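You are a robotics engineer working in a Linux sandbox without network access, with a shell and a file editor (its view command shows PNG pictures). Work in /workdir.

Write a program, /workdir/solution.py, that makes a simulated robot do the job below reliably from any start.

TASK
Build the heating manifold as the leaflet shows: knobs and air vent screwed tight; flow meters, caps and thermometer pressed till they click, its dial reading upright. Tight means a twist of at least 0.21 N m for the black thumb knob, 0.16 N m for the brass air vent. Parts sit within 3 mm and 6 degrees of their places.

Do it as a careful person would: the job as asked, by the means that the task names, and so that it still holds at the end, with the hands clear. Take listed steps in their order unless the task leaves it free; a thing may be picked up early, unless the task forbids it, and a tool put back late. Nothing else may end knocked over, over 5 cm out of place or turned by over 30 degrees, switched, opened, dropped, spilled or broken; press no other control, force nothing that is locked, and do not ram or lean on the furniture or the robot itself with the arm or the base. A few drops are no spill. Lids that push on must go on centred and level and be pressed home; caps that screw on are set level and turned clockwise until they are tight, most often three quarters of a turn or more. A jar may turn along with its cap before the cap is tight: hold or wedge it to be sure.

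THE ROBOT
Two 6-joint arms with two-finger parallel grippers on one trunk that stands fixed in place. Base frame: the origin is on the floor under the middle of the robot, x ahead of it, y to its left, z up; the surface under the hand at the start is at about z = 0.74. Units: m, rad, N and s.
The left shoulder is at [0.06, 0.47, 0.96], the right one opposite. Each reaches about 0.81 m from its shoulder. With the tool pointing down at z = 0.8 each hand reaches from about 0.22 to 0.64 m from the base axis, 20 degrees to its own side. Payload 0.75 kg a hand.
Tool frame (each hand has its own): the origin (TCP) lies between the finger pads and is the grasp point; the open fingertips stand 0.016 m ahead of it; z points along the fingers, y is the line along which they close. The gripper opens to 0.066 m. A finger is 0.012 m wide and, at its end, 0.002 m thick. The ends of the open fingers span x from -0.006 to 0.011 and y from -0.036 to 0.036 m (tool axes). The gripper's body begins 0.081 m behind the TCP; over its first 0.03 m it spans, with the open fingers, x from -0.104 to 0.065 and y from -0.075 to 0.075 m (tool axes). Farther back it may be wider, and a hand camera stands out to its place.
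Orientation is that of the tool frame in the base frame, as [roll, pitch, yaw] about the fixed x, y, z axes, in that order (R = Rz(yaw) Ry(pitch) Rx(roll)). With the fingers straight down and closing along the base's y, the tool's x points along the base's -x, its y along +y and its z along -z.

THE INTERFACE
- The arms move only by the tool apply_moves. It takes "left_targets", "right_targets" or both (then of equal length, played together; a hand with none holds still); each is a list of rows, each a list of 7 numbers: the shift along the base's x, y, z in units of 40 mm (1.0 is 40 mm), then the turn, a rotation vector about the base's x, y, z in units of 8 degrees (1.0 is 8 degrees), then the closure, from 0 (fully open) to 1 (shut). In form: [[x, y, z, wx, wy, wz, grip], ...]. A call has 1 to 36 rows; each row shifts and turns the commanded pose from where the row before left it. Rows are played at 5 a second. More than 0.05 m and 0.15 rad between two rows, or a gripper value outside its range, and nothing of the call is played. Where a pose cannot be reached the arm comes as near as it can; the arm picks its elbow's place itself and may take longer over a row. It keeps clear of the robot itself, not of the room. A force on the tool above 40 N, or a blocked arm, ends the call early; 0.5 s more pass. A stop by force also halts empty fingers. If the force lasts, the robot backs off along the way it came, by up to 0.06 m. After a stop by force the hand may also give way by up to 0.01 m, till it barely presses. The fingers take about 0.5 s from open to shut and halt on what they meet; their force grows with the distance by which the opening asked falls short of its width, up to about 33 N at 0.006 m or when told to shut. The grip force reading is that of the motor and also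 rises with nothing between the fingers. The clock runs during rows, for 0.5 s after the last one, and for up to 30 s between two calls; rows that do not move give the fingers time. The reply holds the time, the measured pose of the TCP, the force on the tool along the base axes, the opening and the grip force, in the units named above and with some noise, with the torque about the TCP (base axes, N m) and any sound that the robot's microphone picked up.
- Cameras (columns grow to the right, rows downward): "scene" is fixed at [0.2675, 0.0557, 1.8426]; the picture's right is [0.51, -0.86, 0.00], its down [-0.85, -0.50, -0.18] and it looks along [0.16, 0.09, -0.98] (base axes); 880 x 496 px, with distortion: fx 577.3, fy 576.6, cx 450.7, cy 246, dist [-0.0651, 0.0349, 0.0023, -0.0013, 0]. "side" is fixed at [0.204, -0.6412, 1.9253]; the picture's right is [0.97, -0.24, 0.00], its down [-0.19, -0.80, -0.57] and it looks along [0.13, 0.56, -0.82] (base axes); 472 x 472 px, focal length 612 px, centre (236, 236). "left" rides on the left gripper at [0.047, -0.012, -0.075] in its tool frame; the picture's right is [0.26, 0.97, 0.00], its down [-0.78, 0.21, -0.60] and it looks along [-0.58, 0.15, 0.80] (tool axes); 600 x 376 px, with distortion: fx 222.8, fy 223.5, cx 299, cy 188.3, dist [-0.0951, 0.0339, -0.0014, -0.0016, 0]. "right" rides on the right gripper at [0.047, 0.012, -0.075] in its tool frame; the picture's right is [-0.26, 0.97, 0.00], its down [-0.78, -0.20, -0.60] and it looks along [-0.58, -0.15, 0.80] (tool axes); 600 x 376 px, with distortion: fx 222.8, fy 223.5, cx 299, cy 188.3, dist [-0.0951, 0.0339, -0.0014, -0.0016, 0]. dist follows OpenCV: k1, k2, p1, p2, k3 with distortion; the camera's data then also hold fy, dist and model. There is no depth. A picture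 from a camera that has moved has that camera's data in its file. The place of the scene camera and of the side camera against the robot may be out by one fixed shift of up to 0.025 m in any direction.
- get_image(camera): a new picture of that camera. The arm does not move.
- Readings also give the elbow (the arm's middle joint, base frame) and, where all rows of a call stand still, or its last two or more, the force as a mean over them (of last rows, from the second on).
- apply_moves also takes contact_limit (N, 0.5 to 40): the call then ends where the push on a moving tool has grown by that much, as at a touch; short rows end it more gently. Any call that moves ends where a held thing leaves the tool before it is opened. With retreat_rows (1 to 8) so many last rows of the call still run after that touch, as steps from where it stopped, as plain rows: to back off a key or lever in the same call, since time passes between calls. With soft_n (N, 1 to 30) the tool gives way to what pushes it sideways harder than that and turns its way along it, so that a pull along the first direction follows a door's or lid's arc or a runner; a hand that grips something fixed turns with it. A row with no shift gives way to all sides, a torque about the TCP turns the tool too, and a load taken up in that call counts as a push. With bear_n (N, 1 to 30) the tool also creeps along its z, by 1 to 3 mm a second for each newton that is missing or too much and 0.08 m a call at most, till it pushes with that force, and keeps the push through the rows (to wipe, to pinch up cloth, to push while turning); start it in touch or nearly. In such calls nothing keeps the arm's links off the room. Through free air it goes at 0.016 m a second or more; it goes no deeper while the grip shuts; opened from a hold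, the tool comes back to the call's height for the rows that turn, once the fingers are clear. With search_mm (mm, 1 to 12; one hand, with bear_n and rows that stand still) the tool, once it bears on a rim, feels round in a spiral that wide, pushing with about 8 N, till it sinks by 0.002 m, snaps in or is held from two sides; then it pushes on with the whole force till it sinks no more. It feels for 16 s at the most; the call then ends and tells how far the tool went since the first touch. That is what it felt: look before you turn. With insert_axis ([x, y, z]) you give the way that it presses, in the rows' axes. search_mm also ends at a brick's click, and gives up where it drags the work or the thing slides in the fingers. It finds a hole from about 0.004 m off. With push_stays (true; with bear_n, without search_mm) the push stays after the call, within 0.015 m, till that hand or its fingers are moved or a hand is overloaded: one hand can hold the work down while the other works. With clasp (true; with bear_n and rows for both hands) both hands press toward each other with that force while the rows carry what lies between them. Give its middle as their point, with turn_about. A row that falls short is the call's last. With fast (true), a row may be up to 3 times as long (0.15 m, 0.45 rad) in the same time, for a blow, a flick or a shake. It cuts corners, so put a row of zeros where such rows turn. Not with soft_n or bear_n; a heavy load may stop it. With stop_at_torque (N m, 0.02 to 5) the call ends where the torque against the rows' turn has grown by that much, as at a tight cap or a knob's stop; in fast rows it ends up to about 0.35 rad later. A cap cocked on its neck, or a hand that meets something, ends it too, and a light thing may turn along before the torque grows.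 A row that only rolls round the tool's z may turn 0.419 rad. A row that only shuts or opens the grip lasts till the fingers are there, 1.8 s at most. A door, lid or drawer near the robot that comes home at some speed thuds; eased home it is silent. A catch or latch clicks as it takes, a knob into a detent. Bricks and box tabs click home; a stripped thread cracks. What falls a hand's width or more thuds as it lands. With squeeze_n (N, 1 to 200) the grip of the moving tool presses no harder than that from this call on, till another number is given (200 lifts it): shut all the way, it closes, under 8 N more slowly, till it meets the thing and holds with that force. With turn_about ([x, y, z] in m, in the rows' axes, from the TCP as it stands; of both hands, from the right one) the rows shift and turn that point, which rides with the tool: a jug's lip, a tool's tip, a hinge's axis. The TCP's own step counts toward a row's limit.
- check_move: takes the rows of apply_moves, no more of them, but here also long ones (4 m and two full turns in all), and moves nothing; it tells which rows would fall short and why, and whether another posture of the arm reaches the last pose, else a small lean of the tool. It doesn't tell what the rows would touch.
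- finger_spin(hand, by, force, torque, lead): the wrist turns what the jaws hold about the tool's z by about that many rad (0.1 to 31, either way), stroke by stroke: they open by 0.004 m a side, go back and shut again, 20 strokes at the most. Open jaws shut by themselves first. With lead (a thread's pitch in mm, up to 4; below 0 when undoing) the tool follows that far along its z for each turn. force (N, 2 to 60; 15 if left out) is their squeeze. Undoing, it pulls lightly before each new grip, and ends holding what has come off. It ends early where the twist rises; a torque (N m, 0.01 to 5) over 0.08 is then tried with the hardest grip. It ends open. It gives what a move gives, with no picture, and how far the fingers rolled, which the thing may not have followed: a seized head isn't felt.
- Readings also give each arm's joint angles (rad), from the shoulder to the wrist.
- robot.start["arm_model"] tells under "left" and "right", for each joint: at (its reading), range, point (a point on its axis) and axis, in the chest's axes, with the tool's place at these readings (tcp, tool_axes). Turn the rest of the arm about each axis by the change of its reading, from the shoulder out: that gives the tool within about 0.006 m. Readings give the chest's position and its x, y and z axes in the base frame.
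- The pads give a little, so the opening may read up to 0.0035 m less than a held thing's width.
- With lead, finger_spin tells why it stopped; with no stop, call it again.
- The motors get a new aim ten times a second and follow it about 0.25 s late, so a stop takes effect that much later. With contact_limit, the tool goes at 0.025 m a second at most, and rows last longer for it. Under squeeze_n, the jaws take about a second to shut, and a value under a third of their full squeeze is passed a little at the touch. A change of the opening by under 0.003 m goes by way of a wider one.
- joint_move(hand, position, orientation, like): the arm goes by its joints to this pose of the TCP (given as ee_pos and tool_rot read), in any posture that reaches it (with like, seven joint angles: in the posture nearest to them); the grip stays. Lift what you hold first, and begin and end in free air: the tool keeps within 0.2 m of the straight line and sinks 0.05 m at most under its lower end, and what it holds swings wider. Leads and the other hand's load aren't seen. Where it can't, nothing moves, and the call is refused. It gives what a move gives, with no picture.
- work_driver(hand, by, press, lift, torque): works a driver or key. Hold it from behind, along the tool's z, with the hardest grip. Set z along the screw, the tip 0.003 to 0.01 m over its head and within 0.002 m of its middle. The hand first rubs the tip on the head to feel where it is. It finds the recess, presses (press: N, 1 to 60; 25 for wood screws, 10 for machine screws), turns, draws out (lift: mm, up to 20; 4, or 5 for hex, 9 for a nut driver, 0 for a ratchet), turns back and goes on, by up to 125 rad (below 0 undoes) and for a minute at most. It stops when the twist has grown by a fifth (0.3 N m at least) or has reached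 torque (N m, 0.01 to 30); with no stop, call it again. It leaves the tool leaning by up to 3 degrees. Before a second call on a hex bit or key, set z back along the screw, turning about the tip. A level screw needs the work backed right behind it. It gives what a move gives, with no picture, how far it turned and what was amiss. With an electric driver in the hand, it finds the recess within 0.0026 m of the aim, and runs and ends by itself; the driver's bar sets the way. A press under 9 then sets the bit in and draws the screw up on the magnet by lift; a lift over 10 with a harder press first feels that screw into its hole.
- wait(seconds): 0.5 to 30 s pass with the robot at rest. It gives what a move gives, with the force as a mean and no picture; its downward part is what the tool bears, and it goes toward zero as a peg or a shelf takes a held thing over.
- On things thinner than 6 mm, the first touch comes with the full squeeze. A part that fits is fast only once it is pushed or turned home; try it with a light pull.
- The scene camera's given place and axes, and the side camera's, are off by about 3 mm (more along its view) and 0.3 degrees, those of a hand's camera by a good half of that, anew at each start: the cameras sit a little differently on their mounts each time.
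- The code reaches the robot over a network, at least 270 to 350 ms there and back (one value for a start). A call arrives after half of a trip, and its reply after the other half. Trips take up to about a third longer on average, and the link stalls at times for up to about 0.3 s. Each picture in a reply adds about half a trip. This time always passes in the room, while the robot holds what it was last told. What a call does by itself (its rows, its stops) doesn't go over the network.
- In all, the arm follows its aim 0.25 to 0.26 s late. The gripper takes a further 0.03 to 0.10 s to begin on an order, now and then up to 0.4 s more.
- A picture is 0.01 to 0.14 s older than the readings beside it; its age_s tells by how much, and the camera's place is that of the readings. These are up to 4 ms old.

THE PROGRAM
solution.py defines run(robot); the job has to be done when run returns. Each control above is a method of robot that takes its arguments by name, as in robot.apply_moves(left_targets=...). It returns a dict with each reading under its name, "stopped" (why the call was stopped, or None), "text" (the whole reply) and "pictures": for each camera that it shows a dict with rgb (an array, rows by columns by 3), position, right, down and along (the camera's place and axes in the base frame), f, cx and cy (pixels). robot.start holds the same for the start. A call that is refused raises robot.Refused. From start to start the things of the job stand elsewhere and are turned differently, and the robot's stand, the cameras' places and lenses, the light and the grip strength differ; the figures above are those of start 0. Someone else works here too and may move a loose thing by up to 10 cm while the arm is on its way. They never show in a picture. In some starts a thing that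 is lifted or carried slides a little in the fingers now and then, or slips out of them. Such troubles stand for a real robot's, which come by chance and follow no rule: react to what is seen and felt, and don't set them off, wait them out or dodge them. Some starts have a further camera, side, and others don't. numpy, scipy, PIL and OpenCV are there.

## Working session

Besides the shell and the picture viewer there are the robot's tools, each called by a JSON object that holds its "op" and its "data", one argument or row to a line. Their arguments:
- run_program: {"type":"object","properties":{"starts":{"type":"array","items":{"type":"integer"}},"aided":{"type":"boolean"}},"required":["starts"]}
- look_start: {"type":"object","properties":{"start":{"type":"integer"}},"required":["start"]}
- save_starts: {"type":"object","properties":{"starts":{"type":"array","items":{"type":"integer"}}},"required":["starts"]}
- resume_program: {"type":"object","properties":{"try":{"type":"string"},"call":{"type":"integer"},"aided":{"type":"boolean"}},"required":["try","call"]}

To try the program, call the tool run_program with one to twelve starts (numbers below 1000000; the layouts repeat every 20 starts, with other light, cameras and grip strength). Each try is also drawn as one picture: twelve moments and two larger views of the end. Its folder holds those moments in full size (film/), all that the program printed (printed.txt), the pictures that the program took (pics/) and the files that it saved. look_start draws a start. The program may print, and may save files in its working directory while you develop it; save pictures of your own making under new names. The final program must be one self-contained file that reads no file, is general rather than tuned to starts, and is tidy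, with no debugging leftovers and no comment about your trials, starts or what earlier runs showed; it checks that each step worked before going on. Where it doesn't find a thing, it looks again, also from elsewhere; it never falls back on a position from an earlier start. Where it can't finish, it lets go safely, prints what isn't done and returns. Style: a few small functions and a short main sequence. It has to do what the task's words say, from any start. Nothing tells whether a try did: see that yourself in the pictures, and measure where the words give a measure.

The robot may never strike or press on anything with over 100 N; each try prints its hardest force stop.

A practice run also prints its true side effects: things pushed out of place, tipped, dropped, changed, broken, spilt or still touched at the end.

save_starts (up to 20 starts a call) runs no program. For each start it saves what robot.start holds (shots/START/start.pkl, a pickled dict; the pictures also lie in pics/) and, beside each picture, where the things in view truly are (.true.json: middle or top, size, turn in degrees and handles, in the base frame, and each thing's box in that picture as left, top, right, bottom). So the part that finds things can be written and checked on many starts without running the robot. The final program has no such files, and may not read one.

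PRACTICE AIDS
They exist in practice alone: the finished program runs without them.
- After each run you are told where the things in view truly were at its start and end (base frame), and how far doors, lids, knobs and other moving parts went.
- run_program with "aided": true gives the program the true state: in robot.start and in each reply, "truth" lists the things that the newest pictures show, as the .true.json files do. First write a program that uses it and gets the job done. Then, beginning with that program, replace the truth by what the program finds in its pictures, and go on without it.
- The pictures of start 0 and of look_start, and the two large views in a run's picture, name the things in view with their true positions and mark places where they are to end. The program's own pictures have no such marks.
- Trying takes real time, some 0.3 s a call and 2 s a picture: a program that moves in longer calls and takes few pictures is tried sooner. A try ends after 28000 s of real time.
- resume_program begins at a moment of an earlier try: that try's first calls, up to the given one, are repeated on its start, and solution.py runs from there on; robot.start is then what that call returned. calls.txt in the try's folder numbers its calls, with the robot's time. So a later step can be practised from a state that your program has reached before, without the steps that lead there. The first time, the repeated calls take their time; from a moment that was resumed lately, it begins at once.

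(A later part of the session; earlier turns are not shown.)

```bash
cd /workdir; cat t_bar.py rs.py; cat /tmp/o1 /tmp/o2 | cut -c1-200; cat t_fall.py
```

```text
# python3 t_bar.py RUN ... : find the dropped bars in the last logged survey, compare with the truth; saves v/bar<start>.pkl
exec(open('rs.py').read())
for run in A:
    L=Log(run);s=L.surveys[-1];t=time.process_time();T={}
    for c in L.calls:
        for x in c[3].get('truth',[]):
            if 'bar' in x['name']: T[x['name'].split('banded ')[1]]=x
    F=refind(L,s['n']);out=[]
    for k in BARS:
        f=[f for f in F if f.kind==k];x=T[k]
        out.append('%s true(%.0f %.0f %.0f t%d) -> %s'%(k[:3],*np.array(x['centre'])*1000,x['tilt'],name(f[0])[6:]+' roll%.0f'%np.degrees(np.arctan2(-f[0].place[2,0],f[0].place[2,2])) if f else None))
    print(run,'%d/%d %.0fs'%(len(F),len(s['wanted']),time.process_time()-t),'off',np.round(s['errors'][1][12:14]*1000),' | '.join(out),flush=True)
    pickle.dump([(f.kind,f.place,f.score) for f in F],open('v/bar%s.pkl'%run[-4:],'wb'))
# rebuild a Bench, or the arguments of find, from a logged survey
import sys;A=sys.argv[1:];sys.argv=sys.argv[:1]
exec(open('/workdir/lg.py').read().split("if __name__")[0])
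cv2.setNumThreads(1);np.set_printoptions(precision=2,suppress=True,linewidth=200)
class Fk: pass
def survey_at(L,n): return [s for s in L.surveys if s['n']<=n][-1]
def known_of(s):
    K=[]
    for k,p,base in s['known']:
        t=Thing(k,p);t.base=next((o for o in K if o.kind==base),None);K.append(t)
    return K
def bench_at(L,n):
    s=survey_at(L,n);r=Fk();r.start=dict(L.start,pictures={h:L.pic((0,h)) for h in ('left','right')});b=Bench(r)
    for a,e in zip(b.arms,s['errors']): a.errors=e
    b.fixed=known_of(s)+[Thing(k,p) for k,p,_ in s['found'] if k=='rack'];b.plate=b.fixed[0];b.loose=[Thing(k,p) for k,p,_ in s['found'] if k!='rack'];b.foreign=s['foreign'];b.scenery=s['scenery'];return b
def views_of(L,s):
    C={c[0]:c[3] for c in L.calls};V=[]
    for no,cam,occ in s['views']:
        w=[r[no[1]+'_gripper_width'] for n,r in C.items() if n<=no[0] and no[1]+'_gripper_width' in r][-1:] or [.066]
        V.append(View(L.pic(no),cam,[(MODELS[k] if k!='f' else finger_model(round(w[0]*1000),True),p) for k,p in occ]))
    return V
def refind(L,n,hints=True):
    s=survey_at(L,n);return find(views_of(L,s),s['wanted'],known_of(s),s['foreign'],[Thing(k,p) for k,p in s['hints']] if hints else ())
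def name(t): return '%s(%.0f %.0f %.0f l%.0f)%.2f'%(t.kind[:6],*t.middle*1000,np.degrees(np.arccos(np.clip(t.place[2,2],-1,1))),t.score)
037_1300 20/20 81s off [-12. -10.] sup true(445 98 776 t23) -> (434 90 776 l23)0.54 roll-22 | ret true(389 62 762 t0) -> (377 55 762 l0)0.59 roll0
037_1302 19/20 159s off [4. 3.] sup true(429 43 779 t91) -> None | ret true(419 55 823 t3) -> (433 60 823 l87)0.34 roll87
037_1303 19/20 128s off [6. 6.] sup true(638 42 762 t0) -> (637 55 762 l0)0.60 roll-0 | ret true(486 49 794 t28) -> (485 61 794 l63)0.45 roll63
037_1304 19/19 94s off [-15.  -6.] sup true(522 50 781 t155) -> None | ret true(334 89 763 t127) -> (317 84 765 l128)0.53 roll-128
037_1306 20/20 150s off [-10.   7.] sup true(520 54 800 t64) -> (516 63 786 l64)0.52 roll-64 | ret true(462 33 798 t90) -> (452 41 784 l87)0.50 roll-87
037_1307 20/20 101s off [18. 13.] sup true(507 53 797 t10) -> (524 66 797 l9)0.52 roll9 | ret true(325 11 762 t0) -> (342 24 762 l0)0.55 roll0
037_1308 20/20 200s off [ -8. -16.] sup true(507 53 798 t16) -> (504 41 797 l15)0.57 roll15 | ret true(412 52 798 t0) -> (410 40 796 l1)0.51 roll-1
037_1309 20/20 166s off [-12. -11.] sup true(506 100 795 t35) -> (495 91 795 l35)0.48 roll35 | ret true(432 103 798 t14) -> (421 95 798 l14)0.49 roll14
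# dry run: parts fallen over at their places; can the planner bring them home?
import sys;A=sys.argv[1:];sys.argv=sys.argv[:1]
exec(open('t_plan.py').read().split("if __name__")[0])
R=np.random.default_rng(int(A[0]))
for n in A:
  for kind,lean,roll in (('bridge',180,0),('bridge',0,90),('knob',180,0),('knob',90,0),('vent',90,0),('insert',180,0),('insert',88,0),('cap',180,0),('cap',90,0),('thermometer',180,0),('thermometer',61,0)):
    t0=time.time();b=bench_of(n);last=max(i for i,s in enumerate(STEPS) if s.kind==kind)
    for s in STEPS[:last]:
        t=next(t for t in b.loose if t.kind==s.kind);b.count_in(t,s)
    t=next(t for t in b.loose if t.kind==kind);t.place=pose((*t.middle[:2],BENCH))@resting(t.model,lean,R.uniform(0,6.28),roll);out=['!']*any(t.clashes(o) for o in b.loose+b.fixed[1:] if o is not t)
    try:
        for k in range(8):
            m=next_move(b,last);a=m.arm;a.move,a.held=m,inverse(m.grip);P=pose(apply(inverse(a.held),PAD));a.held=a.held@P@pose(R.normal(0,.001,3),R.normal(0,2*DEG,3)*(1,1,.3))@inverse(P)
            place,turn=m.router.drop_off(a,m.direct);m.thing.place=place@turn;b.visits.append(place);l=np.degrees(np.arccos(place[2,2]))
            out.append('%s%.0f:c%.0f'%('' if m.thing is t else '~',l,m.cost))
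            if place is m.router.goal: break
            if abs(m.thing.place[2,2])<.9:
                z=m.thing.place[:3,2];m.thing.place=pose((*m.thing.middle[:2],BENCH))@resting(m.thing.model,{'bridge':0,'thermometer':61}.get(m.thing.kind,90),np.arctan2(z[1],z[0]))
        else: out.append('LOOP')
    except Trouble as e: out.append('TROUBLE '+str(e)[:12])
    print('%s%d%s'%(kind[:4],lean,'s'*bool(roll)),*out,'%.0fs'%(time.time()-t0),end=' | ',flush=True)
  print()
```

```bash
cd /workdir; cat src/d_arm.py; cat devwrap.py
```

```text
# ---------------------------------------------------------------- arms

UPPER_ARM, FOREARM, WRIST_TO_TOOL, ELBOW_CRANK = 0.30586, 0.3, 0.19974, 0.196
JOINT_RANGES = np.array([(-3, -1.8, 0.3, -3, 0.1, -3.02), (3, 1.2, 3, 3, 2.12, 3.02)])
FULL_OPENING, SHOULDER_STRENGTH, BAR_WEIGHT = 66, 14.2, 6.0
GIVE = np.array([4, 4.5, 4, 4, 4, 4]) * 1e-3
FRICTION, TOUCH = 3, 6.5


def about(axis, angles):
    """Rotation matrices about the x (0), y (1) or z (2) axis."""
    matrix = np.zeros(np.shape(angles) + (3, 3))
    i, j = (axis + 1) % 3, (axis + 2) % 3
    matrix[..., axis, axis] = 1
    matrix[..., i, i] = matrix[..., j, j] = np.cos(angles)
    matrix[..., j, i], matrix[..., i, j] = np.sin(angles), -np.sin(angles)
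    return matrix


def camera_of(picture):
    axes = np.column_stack([picture["right"], picture["down"], picture["along"]])
    return pose(picture["position"], Rotation.from_matrix(axes).as_rotvec())


class Linkage:
    """An arm's kinematics, with the errors of its joint readings as far as they have been learned."""

    def __init__(self, start, name):
        geometry = start["arm_model"][name]
        self.side = np.sign(geometry["axis"][0][2])
        self.shoulder = np.add(start["chest position"], geometry["point"][1])
        self.errors, self.payload = np.zeros(15), 0.0
        self.doubt = np.diag(np.square([1 * DEG] * 3 + [2 * DEG] * 3 + [0.25 * DEG] * 6 + [0.015, 0.015, 0.001]))

    def chain(self, joints):
        """Tool poses, joint axes and points on these axes."""
        waist, shoulder, elbow, twist, pitch, roll = np.moveaxis(joints, -1, 0)
        base = about(2, self.side * waist)
        forearm = base @ about(1, shoulder + elbow)
        wrist = forearm @ about(2, self.side * twist)
        tool = np.zeros(waist.shape + (4, 4))
        tool[..., :3, :3] = wrist @ about(1, pitch) @ about(2, self.side * roll)
        middle = self.shoulder + UPPER_ARM * (base @ about(1, shoulder + ELBOW_CRANK))[..., 2]
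        end = middle + FOREARM * forearm[..., 2]
        tool[..., :3, 3], tool[..., 3, 3] = end + WRIST_TO_TOOL * tool[..., :3, 2], 1
        axes = [self.side * base[..., 2], base[..., 1], base[..., 1], self.side * forearm[..., 2], wrist[..., 1],
                self.side * tool[..., :3, 2]]
        return tool, np.stack(axes, -2), np.stack(np.broadcast_arrays(self.shoulder, self.shoulder, middle, end, end, end), -2)

    def unchain(self, tools):
        """Joint angles for tool poses; the elbow is straight where the pose is too far."""
        x, y, z = np.moveaxis(tools[..., :3, 3] - WRIST_TO_TOOL * tools[..., :3, 2] - self.shoulder, -1, 0)
        cosine = (x * x + y * y + z * z - UPPER_ARM ** 2 - FOREARM ** 2) / (2 * UPPER_ARM * FOREARM)
        heading, bend = np.arctan2(y, x), np.arccos(np.clip(cosine, -1, 1))
        upper = np.arctan2(np.hypot(x, y), z) - np.arctan2(FOREARM * np.sin(bend), UPPER_ARM + FOREARM * np.cos(bend))
        hand = about(1, -upper - bend) @ about(2, -heading) @ tools[..., :3, :3]
        return np.stack([self.side * heading, upper - ELBOW_CRANK, bend + ELBOW_CRANK,
                         self.side * np.arctan2(hand[..., 1, 2], hand[..., 0, 2]), np.arccos(np.clip(hand[..., 2, 2], -1, 1)),
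                         self.side * np.arctan2(hand[..., 2, 1], -hand[..., 2, 0])], -1)

    def loads(self, joints, payload=None):
        """Rough torques of the weight of the arm and its payload on the joints."""
        tool, axes, points = self.chain(joints)
        hand = (tool[..., :3, 3] - 0.11 * tool[..., :3, 2] - 0.012 * tool[..., :3, 0])[..., None, :]
        moment = 9 * (hand - points) + 8 * (points[..., 3:4, :] - points)
        moment += (payload or self.payload) * (tool[..., None, :3, 3] - points)
        moment[..., :2, :] += 8 * (points[..., 2:3, :] - self.shoulder)
        return np.cross(axes, moment)[..., 2] * -1

    def give(self, joints):
        """How far each joint yields to a newton that pushes the tool up."""
        tool, axes, points = self.chain(joints)
        return GIVE * np.cross(axes, tool[:3, 3] - points)[:, 2]

    def with_shoulder(self, joints, shoulder):
        """Joint angles that put the tool on the same point with the shoulder at this angle; the hand tilts instead."""
        goal, joints = self.chain(joints)[0][:3, 3], np.r_[joints[0], shoulder, joints[2:]]
        for _ in range(3):
            tool, axes, points = self.chain(joints)
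            joints[::2] += np.linalg.solve(np.cross(axes, tool[:3, 3] - points)[::2].T, goal - tool[:3, 3])
        return joints

    def influence(self, joints):
        """How the joints' true angles depend on the first twelve errors: offsets, sag and play."""
        loads = self.loads(joints)[..., None, :]
        every = np.broadcast_to(np.eye(6), loads.shape[:-2] + (6, 6))
        return np.concatenate([every, (every * loads)[..., 1:5], (every * np.tanh(loads / 0.05))[..., 3:5]], -1)

    def tool_at(self, joints):
        tools = self.chain(joints + self.influence(joints) @ self.errors[:12])[0]
        tools[..., :3, 3] += self.errors[12:]
        return tools

    def joints_for(self, tools):
        tools = np.array(tools)
        tools[..., :3, 3] -= self.errors[12:]
        joints = self.unchain(tools)
        return joints - self.influence(joints - self.errors[:6]) @ self.errors[:12]

    def sensitivity(self, joints, point):
        """The step of a point that rides with the tool, per unit of each error."""
        _, axes, points = self.chain(joints)
        return np.c_[np.r_[np.cross(axes, point - self.errors[12:] - points).T, axes.T] @ self.influence(joints), np.eye(6, 3)]

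    def play(self, joints, point):
        """Covariance of such a point's step from what no calibration removes."""
        slopes = self.sensitivity(joints, point)[:, :6] * [0.08, 0.1, 0.1, 0.15, 0.2, 0.15] * DEG
        return slopes @ slopes.T + spread(0.2, 0.2, 0.05, 0.05)

    def vagueness(self, joints, point):
        """Covariance of the step by which a fixed thing at this point may seem to be off."""
        slopes = self.sensitivity(joints, point)
        return slopes @ self.doubt @ slopes.T + self.play(joints, point)

    def learn(self, joints, truth, fit):
        """Kalman update from a fit of something whose pose is known."""
        slopes = -self.sensitivity(joints, truth[:3, 3])
        weight = fit.information @ np.linalg.inv(np.eye(6) + self.play(joints, truth[:3, 3]) @ fit.information)
        self.doubt = np.linalg.inv(np.linalg.inv(self.doubt) + slopes.T @ weight @ slopes)
        self.errors = self.errors + self.doubt @ slopes.T @ weight @ difference(fit.place, truth)


def eased(count):
    """Shares of the way after each of so many rows, starting and ending gently."""
    share = np.arange(1, count + 1) / count
    return 0.35 * share + 0.65 * share * share * (3 - 2 * share)


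def straight(start, goal, pace=0.025):
    """Tool poses, one a row, on the straight way to the goal."""
    step = difference(goal, start)
    count = int(max(np.linalg.norm(step[:3]) / pace, np.linalg.norm(step[3:]) / (3.5 * pace))) + 1
    return np.array([nudged(start, step * share) for share in eased(count)])


def swing(start, goal):
    """Joint angles, one set a row, on the straight way through joint space."""
    count = int(np.max(np.abs(goal - start) / [0.055, 0.055, 0.07, 0.11, 0.11, 0.11])) + 1
    return start + np.outer(eased(count), goal - start)


class Arm(Linkage):
    """Moves one arm and looks through its camera."""

    def __init__(self, robot, name):
        super().__init__(robot.start, name)
        self.robot, self.name = robot, name
        self.slack, self.gap, self.clicked = 0.0, FULL_OPENING, False
        self.move, self.held, self.mishaps = None, None, []
        self.note(robot.start)
        picture = robot.start["pictures"][name]
        self.lens = self.mount = inverse(self.chain(self.joints)[0]) @ camera_of(picture)
        self.lens_doubt = spread(1.7, 1.7, 0.15, 0.15)
        self.find_fingers(picture)

    def note(self, reply):
        self.clicked |= "snap" in reply.get("text", "")
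        turn = Rotation.from_euler("xyz", reply[self.name + "_tool_rot"]).as_rotvec()
        self.joints = self.unchain(pose(reply[self.name + "_ee_pos"], turn))
        self.opening = reply[self.name + "_gripper_width"] / MM
        self.push, self.twist = reply[self.name + "_ft_force"][2], reply[self.name + "_moment"][2]
        return reply

    @property
    def tool(self):
        return self.tool_at(self.joints)

    @property
    def holds(self):
        return bool(self.move) and abs(self.opening - self.move.width) < 4.5

    def find_fingers(self, picture):
        """Learns how the camera sits on the gripper from a picture of the open fingers."""
        fit = Fit(View(picture, self.lens), finger_model(FULL_OPENING), np.eye(4), self.lens_doubt)
        if fit.score > 0.25:
            self.lens = inverse(fit.place) @ self.lens
            self.lens_doubt = np.linalg.inv(np.linalg.inv(self.lens_doubt) + 0.1 * fit.information)

    def look(self):
        picture = self.robot.get_image(camera=self.name)["pictures"][self.name]
        self.joints = self.unchain(camera_of(picture) @ inverse(self.mount))
        return self.view(picture, self.joints)

    def view(self, picture, joints):
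        """A picture, seen from where the camera is now believed to have been."""
        tool = self.tool_at(joints)
        return View(picture, tool @ self.lens, [(finger_model(round(self.opening), True), tool)])

    def play_rows(self, steps, **options):
        """Plays the steps; tells whether a limit on the torque ended them. Any other stop is trouble."""
        closure = float(np.clip(1 - self.gap / FULL_OPENING, 0, 1))
        rows = [[*map(float, step[:3] / 0.04), *map(float, step[3:] / (8 * DEG)), closure] for step in steps]
        for first in range(0, len(rows), 36):
            stop = self.note(self.robot.apply_moves(**{self.name + "_targets": rows[first:first + 36]}, **options))["stopped"]
            if stop:
                self.slack = 0.0
                if "torque grew" in stop:
                    return True
                raise Trouble(stop)
        return False

    def steer(self, path, still=2, **options):
        """Shifts the arm's aim by the steps from each set of joint angles to the next."""
        tools, steps = self.chain(np.array(path))[0], []
        for start, end in zip(tools, tools[1:]):
            step = difference(end, start)
            count = int(max(np.linalg.norm(step[:3]) / 0.049, np.linalg.norm(step[3:]) / 0.148)) + 1
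            steps += [step / count] * count
        return self.play_rows(steps + [np.zeros(6)] * still, **options)

    def follow(self, path, still=1, **options):
        """Steers through joint angles, leading the shoulder by what its friction holds back.

        Far out, the shoulder is too weak to rise with a bar in the hand; there the other joints stand in for it.
        """
        aims = [self.joints]
        for aim in path:
            highest = aims[-1][1] - 0.07 * (abs(self.loads(aims[-1])[1]) < SHOULDER_STRENGTH)
            aims.append(np.clip(self.with_shoulder(aim, highest) if self.payload and aim[1] < highest else aim, *JOINT_RANGES))
        aims = np.array(aims)
        for aim, turn, load in zip(aims, np.diff(aims[:, 1], prepend=aims[0, 1]), np.abs(self.loads(aims)[:, 1])):
            band = 0.001 + 0.0015 * load
            self.slack = np.clip(self.slack + 3 * turn, -band, band)
            aim[1] += self.slack
        return self.steer(aims, still, **options)

    def slide(self, goal, pace=0.025, **options):
        """Moves the tool straight to the goal."""
        return self.follow(self.joints_for(straight(self.tool, goal, pace)), **options)

    def miss(self, goal, point):
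        """The step that a point, given in the tool's frame, still lacks."""
        return lever(goal[:3, :3] @ point) @ difference(goal, self.tool)

    def creep(self, goal, point, pace=0.01, **options):
        """Brings the point to its place, never upwards. The wrist, which has least friction, makes up small misses."""
        tool, miss = self.tool, self.miss(goal, point)
        reach = tool[:3, :3] @ (point + (0, 0, WRIST_TO_TOOL))
        sweep = lever(reach)[:3, 3:]
        turn = np.r_[np.linalg.solve(sweep[:2, :2], miss[:2] - sweep[:2, 2] * miss[5]), miss[5]]
        if np.linalg.norm(turn - miss[3:]) > 1.3 * DEG:
            return self.slide(raised(goal, -max(miss[2], 0)), pace, **options)
        step = lever(tool[:3, 2] * WRIST_TO_TOOL) @ np.r_[0, 0, min(miss[2] - sweep[2] @ turn, 0), turn]
        return self.slide(nudged(tool, step), pace, **options)

    def relief(self, push=0.0):
        """The turn of the joints that takes back all but so many newtons of the push on what the tool rests on."""
        return self.give(self.joints) * (self.push - FRICTION - push)

    def ease(self):
        """Takes back the push on what the tool rests on; tells whether there was any."""
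        touches = self.push > TOUCH
        if touches:
            self.steer([self.joints, self.joints + self.relief()])
        return touches

    def wriggle(self, radius):
        """Leads the hand round a circle under a light push. The shoulder, which has most friction, takes no part."""
        rows, relief = np.arange(1, 15), self.relief(3.5 - self.payload)
        spots = radius * np.interp(rows, (0, 2, 12, 14), (0, 1, 1, 0)) * np.exp(1j * rows * 45 * DEG)
        aims = self.joints_for([pose((spot.real, spot.imag, 0)) @ self.tool for spot in spots])
        self.steer([self.joints] + [self.with_shoulder(aim, self.joints[1]) + relief for aim in aims])

    def settle(self, goal, point, across=0.6, upward=2.5, tries=6):
        """Creeps to the goal until the point lies within so many millimetres of its place.

        From too low it comes down anew; where it touches something it stays just above that.
        """
        for attempt in range(tries + 1):
            if self.push > TOUCH:
                goal = raised(goal, MM - min(self.miss(goal, point)[2], 0))
                self.follow([self.joints_for(raised(self.tool, MM)) + self.relief()], still=2)
            miss = self.miss(goal, point)
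            if np.hypot(*miss[:2]) < across * MM and abs(miss[2]) < upward * MM and np.linalg.norm(miss[3:]) < 1.6 * DEG:
                return True
            if attempt < tries and miss[2] > upward * MM:
                self.slide(raised(goal, 0.035), still=2)
                self.slide(raised(goal, 0.012), 0.015)
                self.creep(raised(goal, min(0.7 * miss[2], 0.007)), point)
            elif attempt < tries:
                self.creep(goal, point)
        return False

    def set_fingers(self, gap, **options):
        self.gap = gap
        self.play_rows([np.zeros(6)], **options)


# ======================= development wrapper (not part of the final program)
import pickle,time,traceback,ctypes,resource,os
cv2.setNumThreads(1)
    for _f in ('openblas_set_num_threads','openblas_set_num_threads64_','scipy_openblas_set_num_threads64_','scipy_openblas_set_num_threads'):
        if hasattr(ctypes.CDLL(_l),_f): getattr(ctypes.CDLL(_l),_f)(1)
_txt=open('log.txt','w');EVENTS=[];_depth=[0];QUIET=[0]
class Spy:
    def __init__(s,robot):
        s._r=robot;s.start=robot.start;s.Refused=robot.Refused;s.n=0;s.clock=0;s.calls=[];s.truths=[]
        for c,p in s.start['pictures'].items(): p['no']=(0,c)
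    def __getattr__(s,name):
        f=getattr(s._r,name)
        def call(**kw):
            try: r=f(**kw)
            except s.Refused as e: say('REFUSED',name,e);raise
            s.n+=1;s.clock=r.get('clock',s.clock)
            for c,p in r.get('pictures',{}).items(): p['no']=(s.n,c)
            s.calls.append((s.n,name,kw,{k:v for k,v in r.items() if k not in('pictures',)}))
            if name!='get_image':
                extra=[l[:150] for l in r['text'].split('\n') if not l.startswith(('stopped','left_','right_','clock','chest','left joints','right joints')) and 'so far' not in l]
                if extra or r['stopped']: say('  !!',name,r['stopped'],'|',' | '.join(extra))
            return r
        return call
SPY=[None]
def say(*a):
    s=SPY[0];_txt.write('%4d %5.0f '%((s.n,s.clock) if s else (0,0))+'  '*_depth[0]+' '.join(map(str,a))+'\n');_txt.flush()
def mm(T):
    z=T[:3,2];return '(%.1f %.1f %.1f|%.1f %.1f y%.1f)'%(*(T[:3,3]*1000),np.degrees(np.arcsin(z[0])),np.degrees(np.arcsin(z[1])),yaw_of(T)/DEG)
def st(d): return '[%.1f %.1f %.1f|%.1f %.1f %.1f]'%(*(d[:3]*1000),*(d[3:]/DEG))
def show(x):
    if isinstance(x,np.ndarray) and x.shape==(4,4): return mm(x)
    if isinstance(x,Thing): return x.kind+mm(x.place)
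    if isinstance(x,Arm): return x.name[0].upper()
    if isinstance(x,Move): return 'Move(%.1f %s %s tilt%.0f w%s %s)'%(x.cost,show(x.thing),show(x.arm),np.degrees(np.arccos(np.clip(-(x.thing.place@x.grip)[2,2],-1,1))) if x.grip is not None else 0,x.width,'own' if x.direct else 'aside')
    if isinstance(x,Step): return '%s@%s'%(x.kind,x.seat)
    if isinstance(x,float): return '%.4g'%x
    if isinstance(x,(int,str,bool,np.bool_,np.integer)) or x is None: return str(x)
    if isinstance(x,tuple) and len(x)<6: return ','.join(show(y) for y in x)
    return ''
def state(arm):
    r=SPY[0].calls[-1][3] if SPY[0].calls else {}
    for c in SPY[0].calls[::-1]:
        if arm.name+'_ft_force' in c[3]: r=c[3];break
    return 'w%.1f F%s'%(arm.opening,np.round(r.get(arm.name+'_mean force',r.get(arm.name+'_ft_force',0)),0).astype(int))
def traced(f,name,head=True,after=None):
    def g(*a,**k):
        line=name+' '+' '.join(filter(None,map(show,a)))
        if head: say(line)
        _depth[0]+=1;t=time.process_time()
        try: r=f(*a,**k)
        except Trouble as e:
            _depth[0]-=1
            if not hasattr(e,'said'): e.said=1;say('TROUBLE in',name,':',e)
            raise
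        except BaseException: _depth[0]-=1;raise
        _depth[0]-=1;t=time.process_time()-t
        tail=(show(r) if r is not None else '')+(' '+after(*a) if after else '')+(' cpu%.0f'%t if t>3 else '')
        if not head: say(line,'->',tail)
        elif tail: say('  ->',tail)
        return r
    return g
_Fit=Fit
class Fit(_Fit):
    def __init__(s,view,model,guess,prior):
        super().__init__(view,model,guess,prior)
        if QUIET[0]: return
        kind=next((k for k,m in MODELS.items() if m is model),None)
        if kind is None and len(model.solids)==10: return
        if kind is None: ASSEMBLIES.setdefault(len(model.solids),model.solids)
        EVENTS.append(dict(n=SPY[0].n,no=view.picture.get('no'),camera=view.camera,kind=kind or len(model.solids),guess=guess,prior=prior,place=s.place,score=s.score,share=s.share,
                           occ=[(next((k for k,m in MODELS.items() if m is mo),None) or ('f',round(2000*np.abs(mo.corners[:,1]).min())),pl) for mo,pl in view.occluders]))
        say('fit#%d'%(len(EVENTS)-1),kind or 'assembly','%.2f/%.2f'%(s.score,s.share),st(difference(s.place,guess)))
ASSEMBLIES={};SURVEYS=[]
_find=find
def find(views,wanted,known,foreign,hints=()):
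    QUIET[0]=1;t=time.process_time();before=[(h.kind,h.place.copy()) for h in hints]
    try: found=_find(views,wanted,known,foreign,hints)
    finally: QUIET[0]=0
    SURVEYS.append(dict(n=SPY[0].n,views=[(v.picture['no'],v.camera,[(next((k for k,m in MODELS.items() if m is mo),'f'),pl) for mo,pl in v.occluders]) for v in views],wanted=wanted,
                        known=[(k.kind,k.place,k.base and k.base.kind) for k in known],foreign=foreign,hints=before,found=[(f.kind,f.place,f.score) for f in found],scenery=BENCHES[0].scenery,errors=[a.errors for a in BENCHES[0].arms]))
    say('found %d of %d, cpu %.0f'%(len(found),len(wanted),time.process_time()-t))
    for f in found:
        if not any(k==f.kind and np.linalg.norm(p[:3,3]-f.place[:3,3])<0.005 for k,p in before): say('   ',show(f),'%.2f'%f.score)
    return found
BENCHES=[]
_binit=Bench.__init__
def _init(s,robot): BENCHES.append(s);_binit(s,robot)
Bench.__init__=_init
for _n in 'do_step pick set_down mount insert offer screw check_seat free_hands approach'.split(): globals()[_n]=traced(globals()[_n],_n)
next_move=traced(next_move,'next_move',False);best_stroke=(lambda f:lambda *a:(lambda r:(say('stroke',show(tuple(r))),r)[1])(f(*a)))(best_stroke)
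travel=traced(travel,'travel',False,lambda arm,goal,*a:st(difference(goal,arm.tool)))
lower=traced(lower,'lower',False,lambda arm,place,h:st(difference(arm.tool@arm.held,place))+state(arm))
Arm.wriggle=traced(Arm.wriggle,'wriggle',False,lambda arm,r:st(difference(arm.tool@arm.held,FEED[0]))+state(arm));FEED=[0];_feed=traced(feed,'feed',False)
def feed(arm,place,step): FEED[0]=place;return _feed(arm,place,step)
shut=traced(shut,'shut',False,lambda arm,*a:state(arm));let_go=traced(let_go,'let_go',False);press=traced(press,'press',False,lambda arm:state(arm)+' clicked %s'%arm.clicked)
swivel=traced(swivel,'swivel',False,lambda arm,*a:mm(arm.tool)+state(arm)+' M%.2f'%arm.twist)
dial_error=traced(dial_error,'dial_error',False);turn_dial=traced(turn_dial,'turn_dial');nip_up=traced(nip_up,'nip_up')
Arm.settle=traced(Arm.settle,'settle',False,lambda arm,goal,point,*a:st(arm.miss(goal,point)))
Bench.survey=traced(Bench.survey,'survey');Router.drop_off=traced(Router.drop_off,'drop_off',False)
_run=run
def run(robot):
    SPY[0]=robot=Spy(robot);t=time.time()
    try: MAIN(robot)
    except Exception: traceback.print_exc(file=_txt);print(traceback.format_exc()[-600:])
    finally:
        _txt.flush();print('calls',robot.n,'clock %.0f'%robot.clock,'real %.0f cpu %.0f rss %.0f'%(time.time()-t,time.process_time(),resource.getrusage(0).ru_maxrss/1024))
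        pickle.dump(dict(events=EVENTS,assemblies=ASSEMBLIES,surveys=SURVEYS,calls=robot.calls,start={k:v for k,v in robot.start.items() if k!='pictures'}),open('log.pkl','wb'))
MAIN=_run
TRIES_PER_STEP=5
```

```bash
cd /workdir; cat /tmp/o1 /tmp/o2 | cut -c1-200 | grep -E "1305|1311"; sed -n 1,135p src/a_geometry.py; cat sub.py; sed -n 1,14p t_plan.py
```

```text
037_1305 20/20 214s off [-13. -15.] sup true(522 54 799 t71) -> (520 47 785 l71)0.49 roll-71 | ret true(343 74 770 t82) -> (336 66 770 l172)0.39 roll177
"""Builds the heating manifold: bars, bridges, knobs, vent, flow meters, inserts, caps, thermometer.

Every part has a small solid model. The scene camera finds the parts roughly; the hand cameras
fit the models' edges to place them exactly, and calibrate the arms against the base plate.
Poses are 4 x 4 matrices in metres; the models' measures are in millimetres.
"""
import collections
import contextlib
import functools
import itertools

import cv2
import numpy as np
from scipy.spatial.transform import Rotation

MM = 0.001
DEG = np.pi / 180
BENCH = 0.74
ON_THE_LEVEL = np.array([1, 1, 0, 0, 0, 1])


class Trouble(Exception):
    """A step did not work out."""


# ---------------------------------------------------------------- poses

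def pose(position=(0, 0, 0), turn=(0, 0, 0)):
    """Pose from a position and a rotation vector."""
    matrix = np.eye(4)
    matrix[:3, :3] = cv2.Rodrigues(np.array(turn, float))[0]
    matrix[:3, 3] = position
    return matrix


def inverse(matrix):
    result = np.eye(4)
    result[:3, :3] = matrix[:3, :3].T
    result[:3, 3] = -matrix[:3, 3] @ matrix[:3, :3]
    return result


def apply(matrix, points):
    return np.asarray(points) @ matrix[:3, :3].T + matrix[:3, 3]


def apply_each(matrices, points):
    return points @ matrices[:, :3, :3].transpose(0, 2, 1) + matrices[:, None, :3, 3]


def nudged(matrix, step):
    """The pose shifted by step[:3] and turned about its own origin by step[3:], in the outer axes."""
    result = pose(matrix[:3, 3] + step[:3], step[3:])
    result[:3, :3] = result[:3, :3] @ matrix[:3, :3]
    return result


def raised(matrix, height):
    return nudged(matrix, (0, 0, height, 0, 0, 0))


def difference(goal, start):
    """The step that nudges start into goal."""
    turn = Rotation.from_matrix(goal[:3, :3] @ start[:3, :3].T).as_rotvec()
    return np.r_[goal[:3, 3] - start[:3, 3], turn]


def lever(offset):
    """Maps a step of a pose to the step of a pose that rides with it at this offset."""
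    result = np.eye(6)
    result[:3, 3:] = np.cross(np.eye(3), offset).T
    return result


def unit(vectors):
    return vectors / (np.linalg.norm(vectors, axis=-1, keepdims=True) + 1e-12)


def yaw_of(matrix):
    return np.arctan2(matrix[1, 0], matrix[0, 0])


def spread(xy, z, lean, yaw):
    """Covariance of a step, from standard deviations in millimetres and degrees; the lean may be a pair, about x and y."""
    return np.diag(np.square([xy * MM, xy * MM, z * MM, *np.full(2, lean) * DEG, yaw * DEG]))


def wobble(place, pivot, xy, z, lean, spin):
    """Like spread, but the turns are about the pose's own axes, through a pivot given in its frame."""
    carry = np.eye(6)
    carry[3:, 3:] = place[:3, :3]
    carry = lever(-place[:3, :3] @ pivot) @ carry
    return carry @ spread(xy, z, lean, spin) @ carry.T


def ramp(values, low, high):
    return np.clip((values - low) / (high - low), 0, 1)


# ---------------------------------------------------------------- solid models

BLUE, RED, BRASS, GREY, WHITE, DARK, WOOD, NOTHING = range(8)


def block(colour, x, y, z):
    (x0, x1), (y0, y1), (z0, z1) = sorted(x), sorted(y), sorted(z)
    ring = [(x0, y0), (x1, y0), (x1, y1), (x0, y1)]
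    return colour, np.c_[ring, [z0] * 4], np.c_[ring, [z1] * 4]


def wedge(colour, lower, upper):
    """A solid between two level rectangles, each (x range, y range, z)."""
    return (colour, *(block(colour, x, y, (z, z))[1] for x, y, z in (lower, upper)))


def drum(colour, radius, z, at=(0, 0), sides=20, top_radius=None):
    angles = np.arange(sides) * 2 * np.pi / sides
    ring = np.c_[np.cos(angles), np.sin(angles)]
    return (colour, np.c_[at + ring * radius, [z[0]] * sides],
            np.c_[at + ring * (top_radius or radius), [z[1]] * sides])


def bore(radius, z, at=(0, 0)):
    """The dark mouth of a hole."""
    return drum(DARK, radius, (z, z + 0.1), at, 20 if radius > 4 else 12)


def moved(solid, position=(0, 0, 0), turn=(0, 0, 0)):
    colour, lower, upper = solid
    return colour, apply(pose(position, turn), lower), apply(pose(position, turn), upper)


def fill(canvas, pixels, value):
    cv2.fillConvexPoly(canvas, cv2.convexHull((pixels * 16).astype(np.int32)), value, shift=4)

def sub(path, old, new, count=1):
    path='/workdir/src/'+next(f for f in sorted(__import__('os').listdir('/workdir/src')) if f.startswith(path)) if len(path)==1 else path
    s=open(path).read(); assert s.count(old)>=1, (path, old); open(path,'w').write(s.replace(old,new,count))
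def between(path,a,b,new):
    path='/workdir/src/'+next(f for f in sorted(__import__('os').listdir('/workdir/src')) if f.startswith(path)) if len(path)==1 else path
    s=open(path).read();i=s.index(a);j=s.index(b,i) if b else len(s);open(path,'w').write(s[:i]+new+s[j:])
import os;os.environ['OPENBLAS_NUM_THREADS']='1'
exec(open('replay.py').read())
import sys
cv2.setNumThreads(1)
class Fk: pass
def bench_of(n):
    d=pickle.load(open(f'v/found{n}.pkl','rb'));r=Fk();r.start=pickle.load(open(f'shots/{n}/start.pkl','rb'));b=Bench(r)
    for a,e in zip(b.arms,d['errors']): a.errors=e
    b.plate=Thing('plate',d['plate']);b.fixed=[b.plate]+[Thing(k,p) for k,p,s in d['found'] if k=='rack'];b.loose=[Thing(k,p) for k,p,s in d['found'] if k!='rack'];b.foreign=d['foreign'];b.scenery=d['scenery'];b.scenery[:60]=np.where(b.scenery[:60]>.5,1,0);b.scenery[GRID[:,0,0]<PLATFORM_EDGE+np.mean([a.errors[12] for a in b.arms])]=PLATFORM_HEIGHT;return b
def tilt(T): return np.degrees(np.arccos(np.clip(-T[2,2],-1,1)))
def simulate(n,verbose=False,b=None,first=0,last=20):
    b=b or bench_of(n);R=np.random.default_rng(int(n));out=[];t=time.time();moves=0
    try:
      for i,step in list(enumerate(STEPS))[first:last]:
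```

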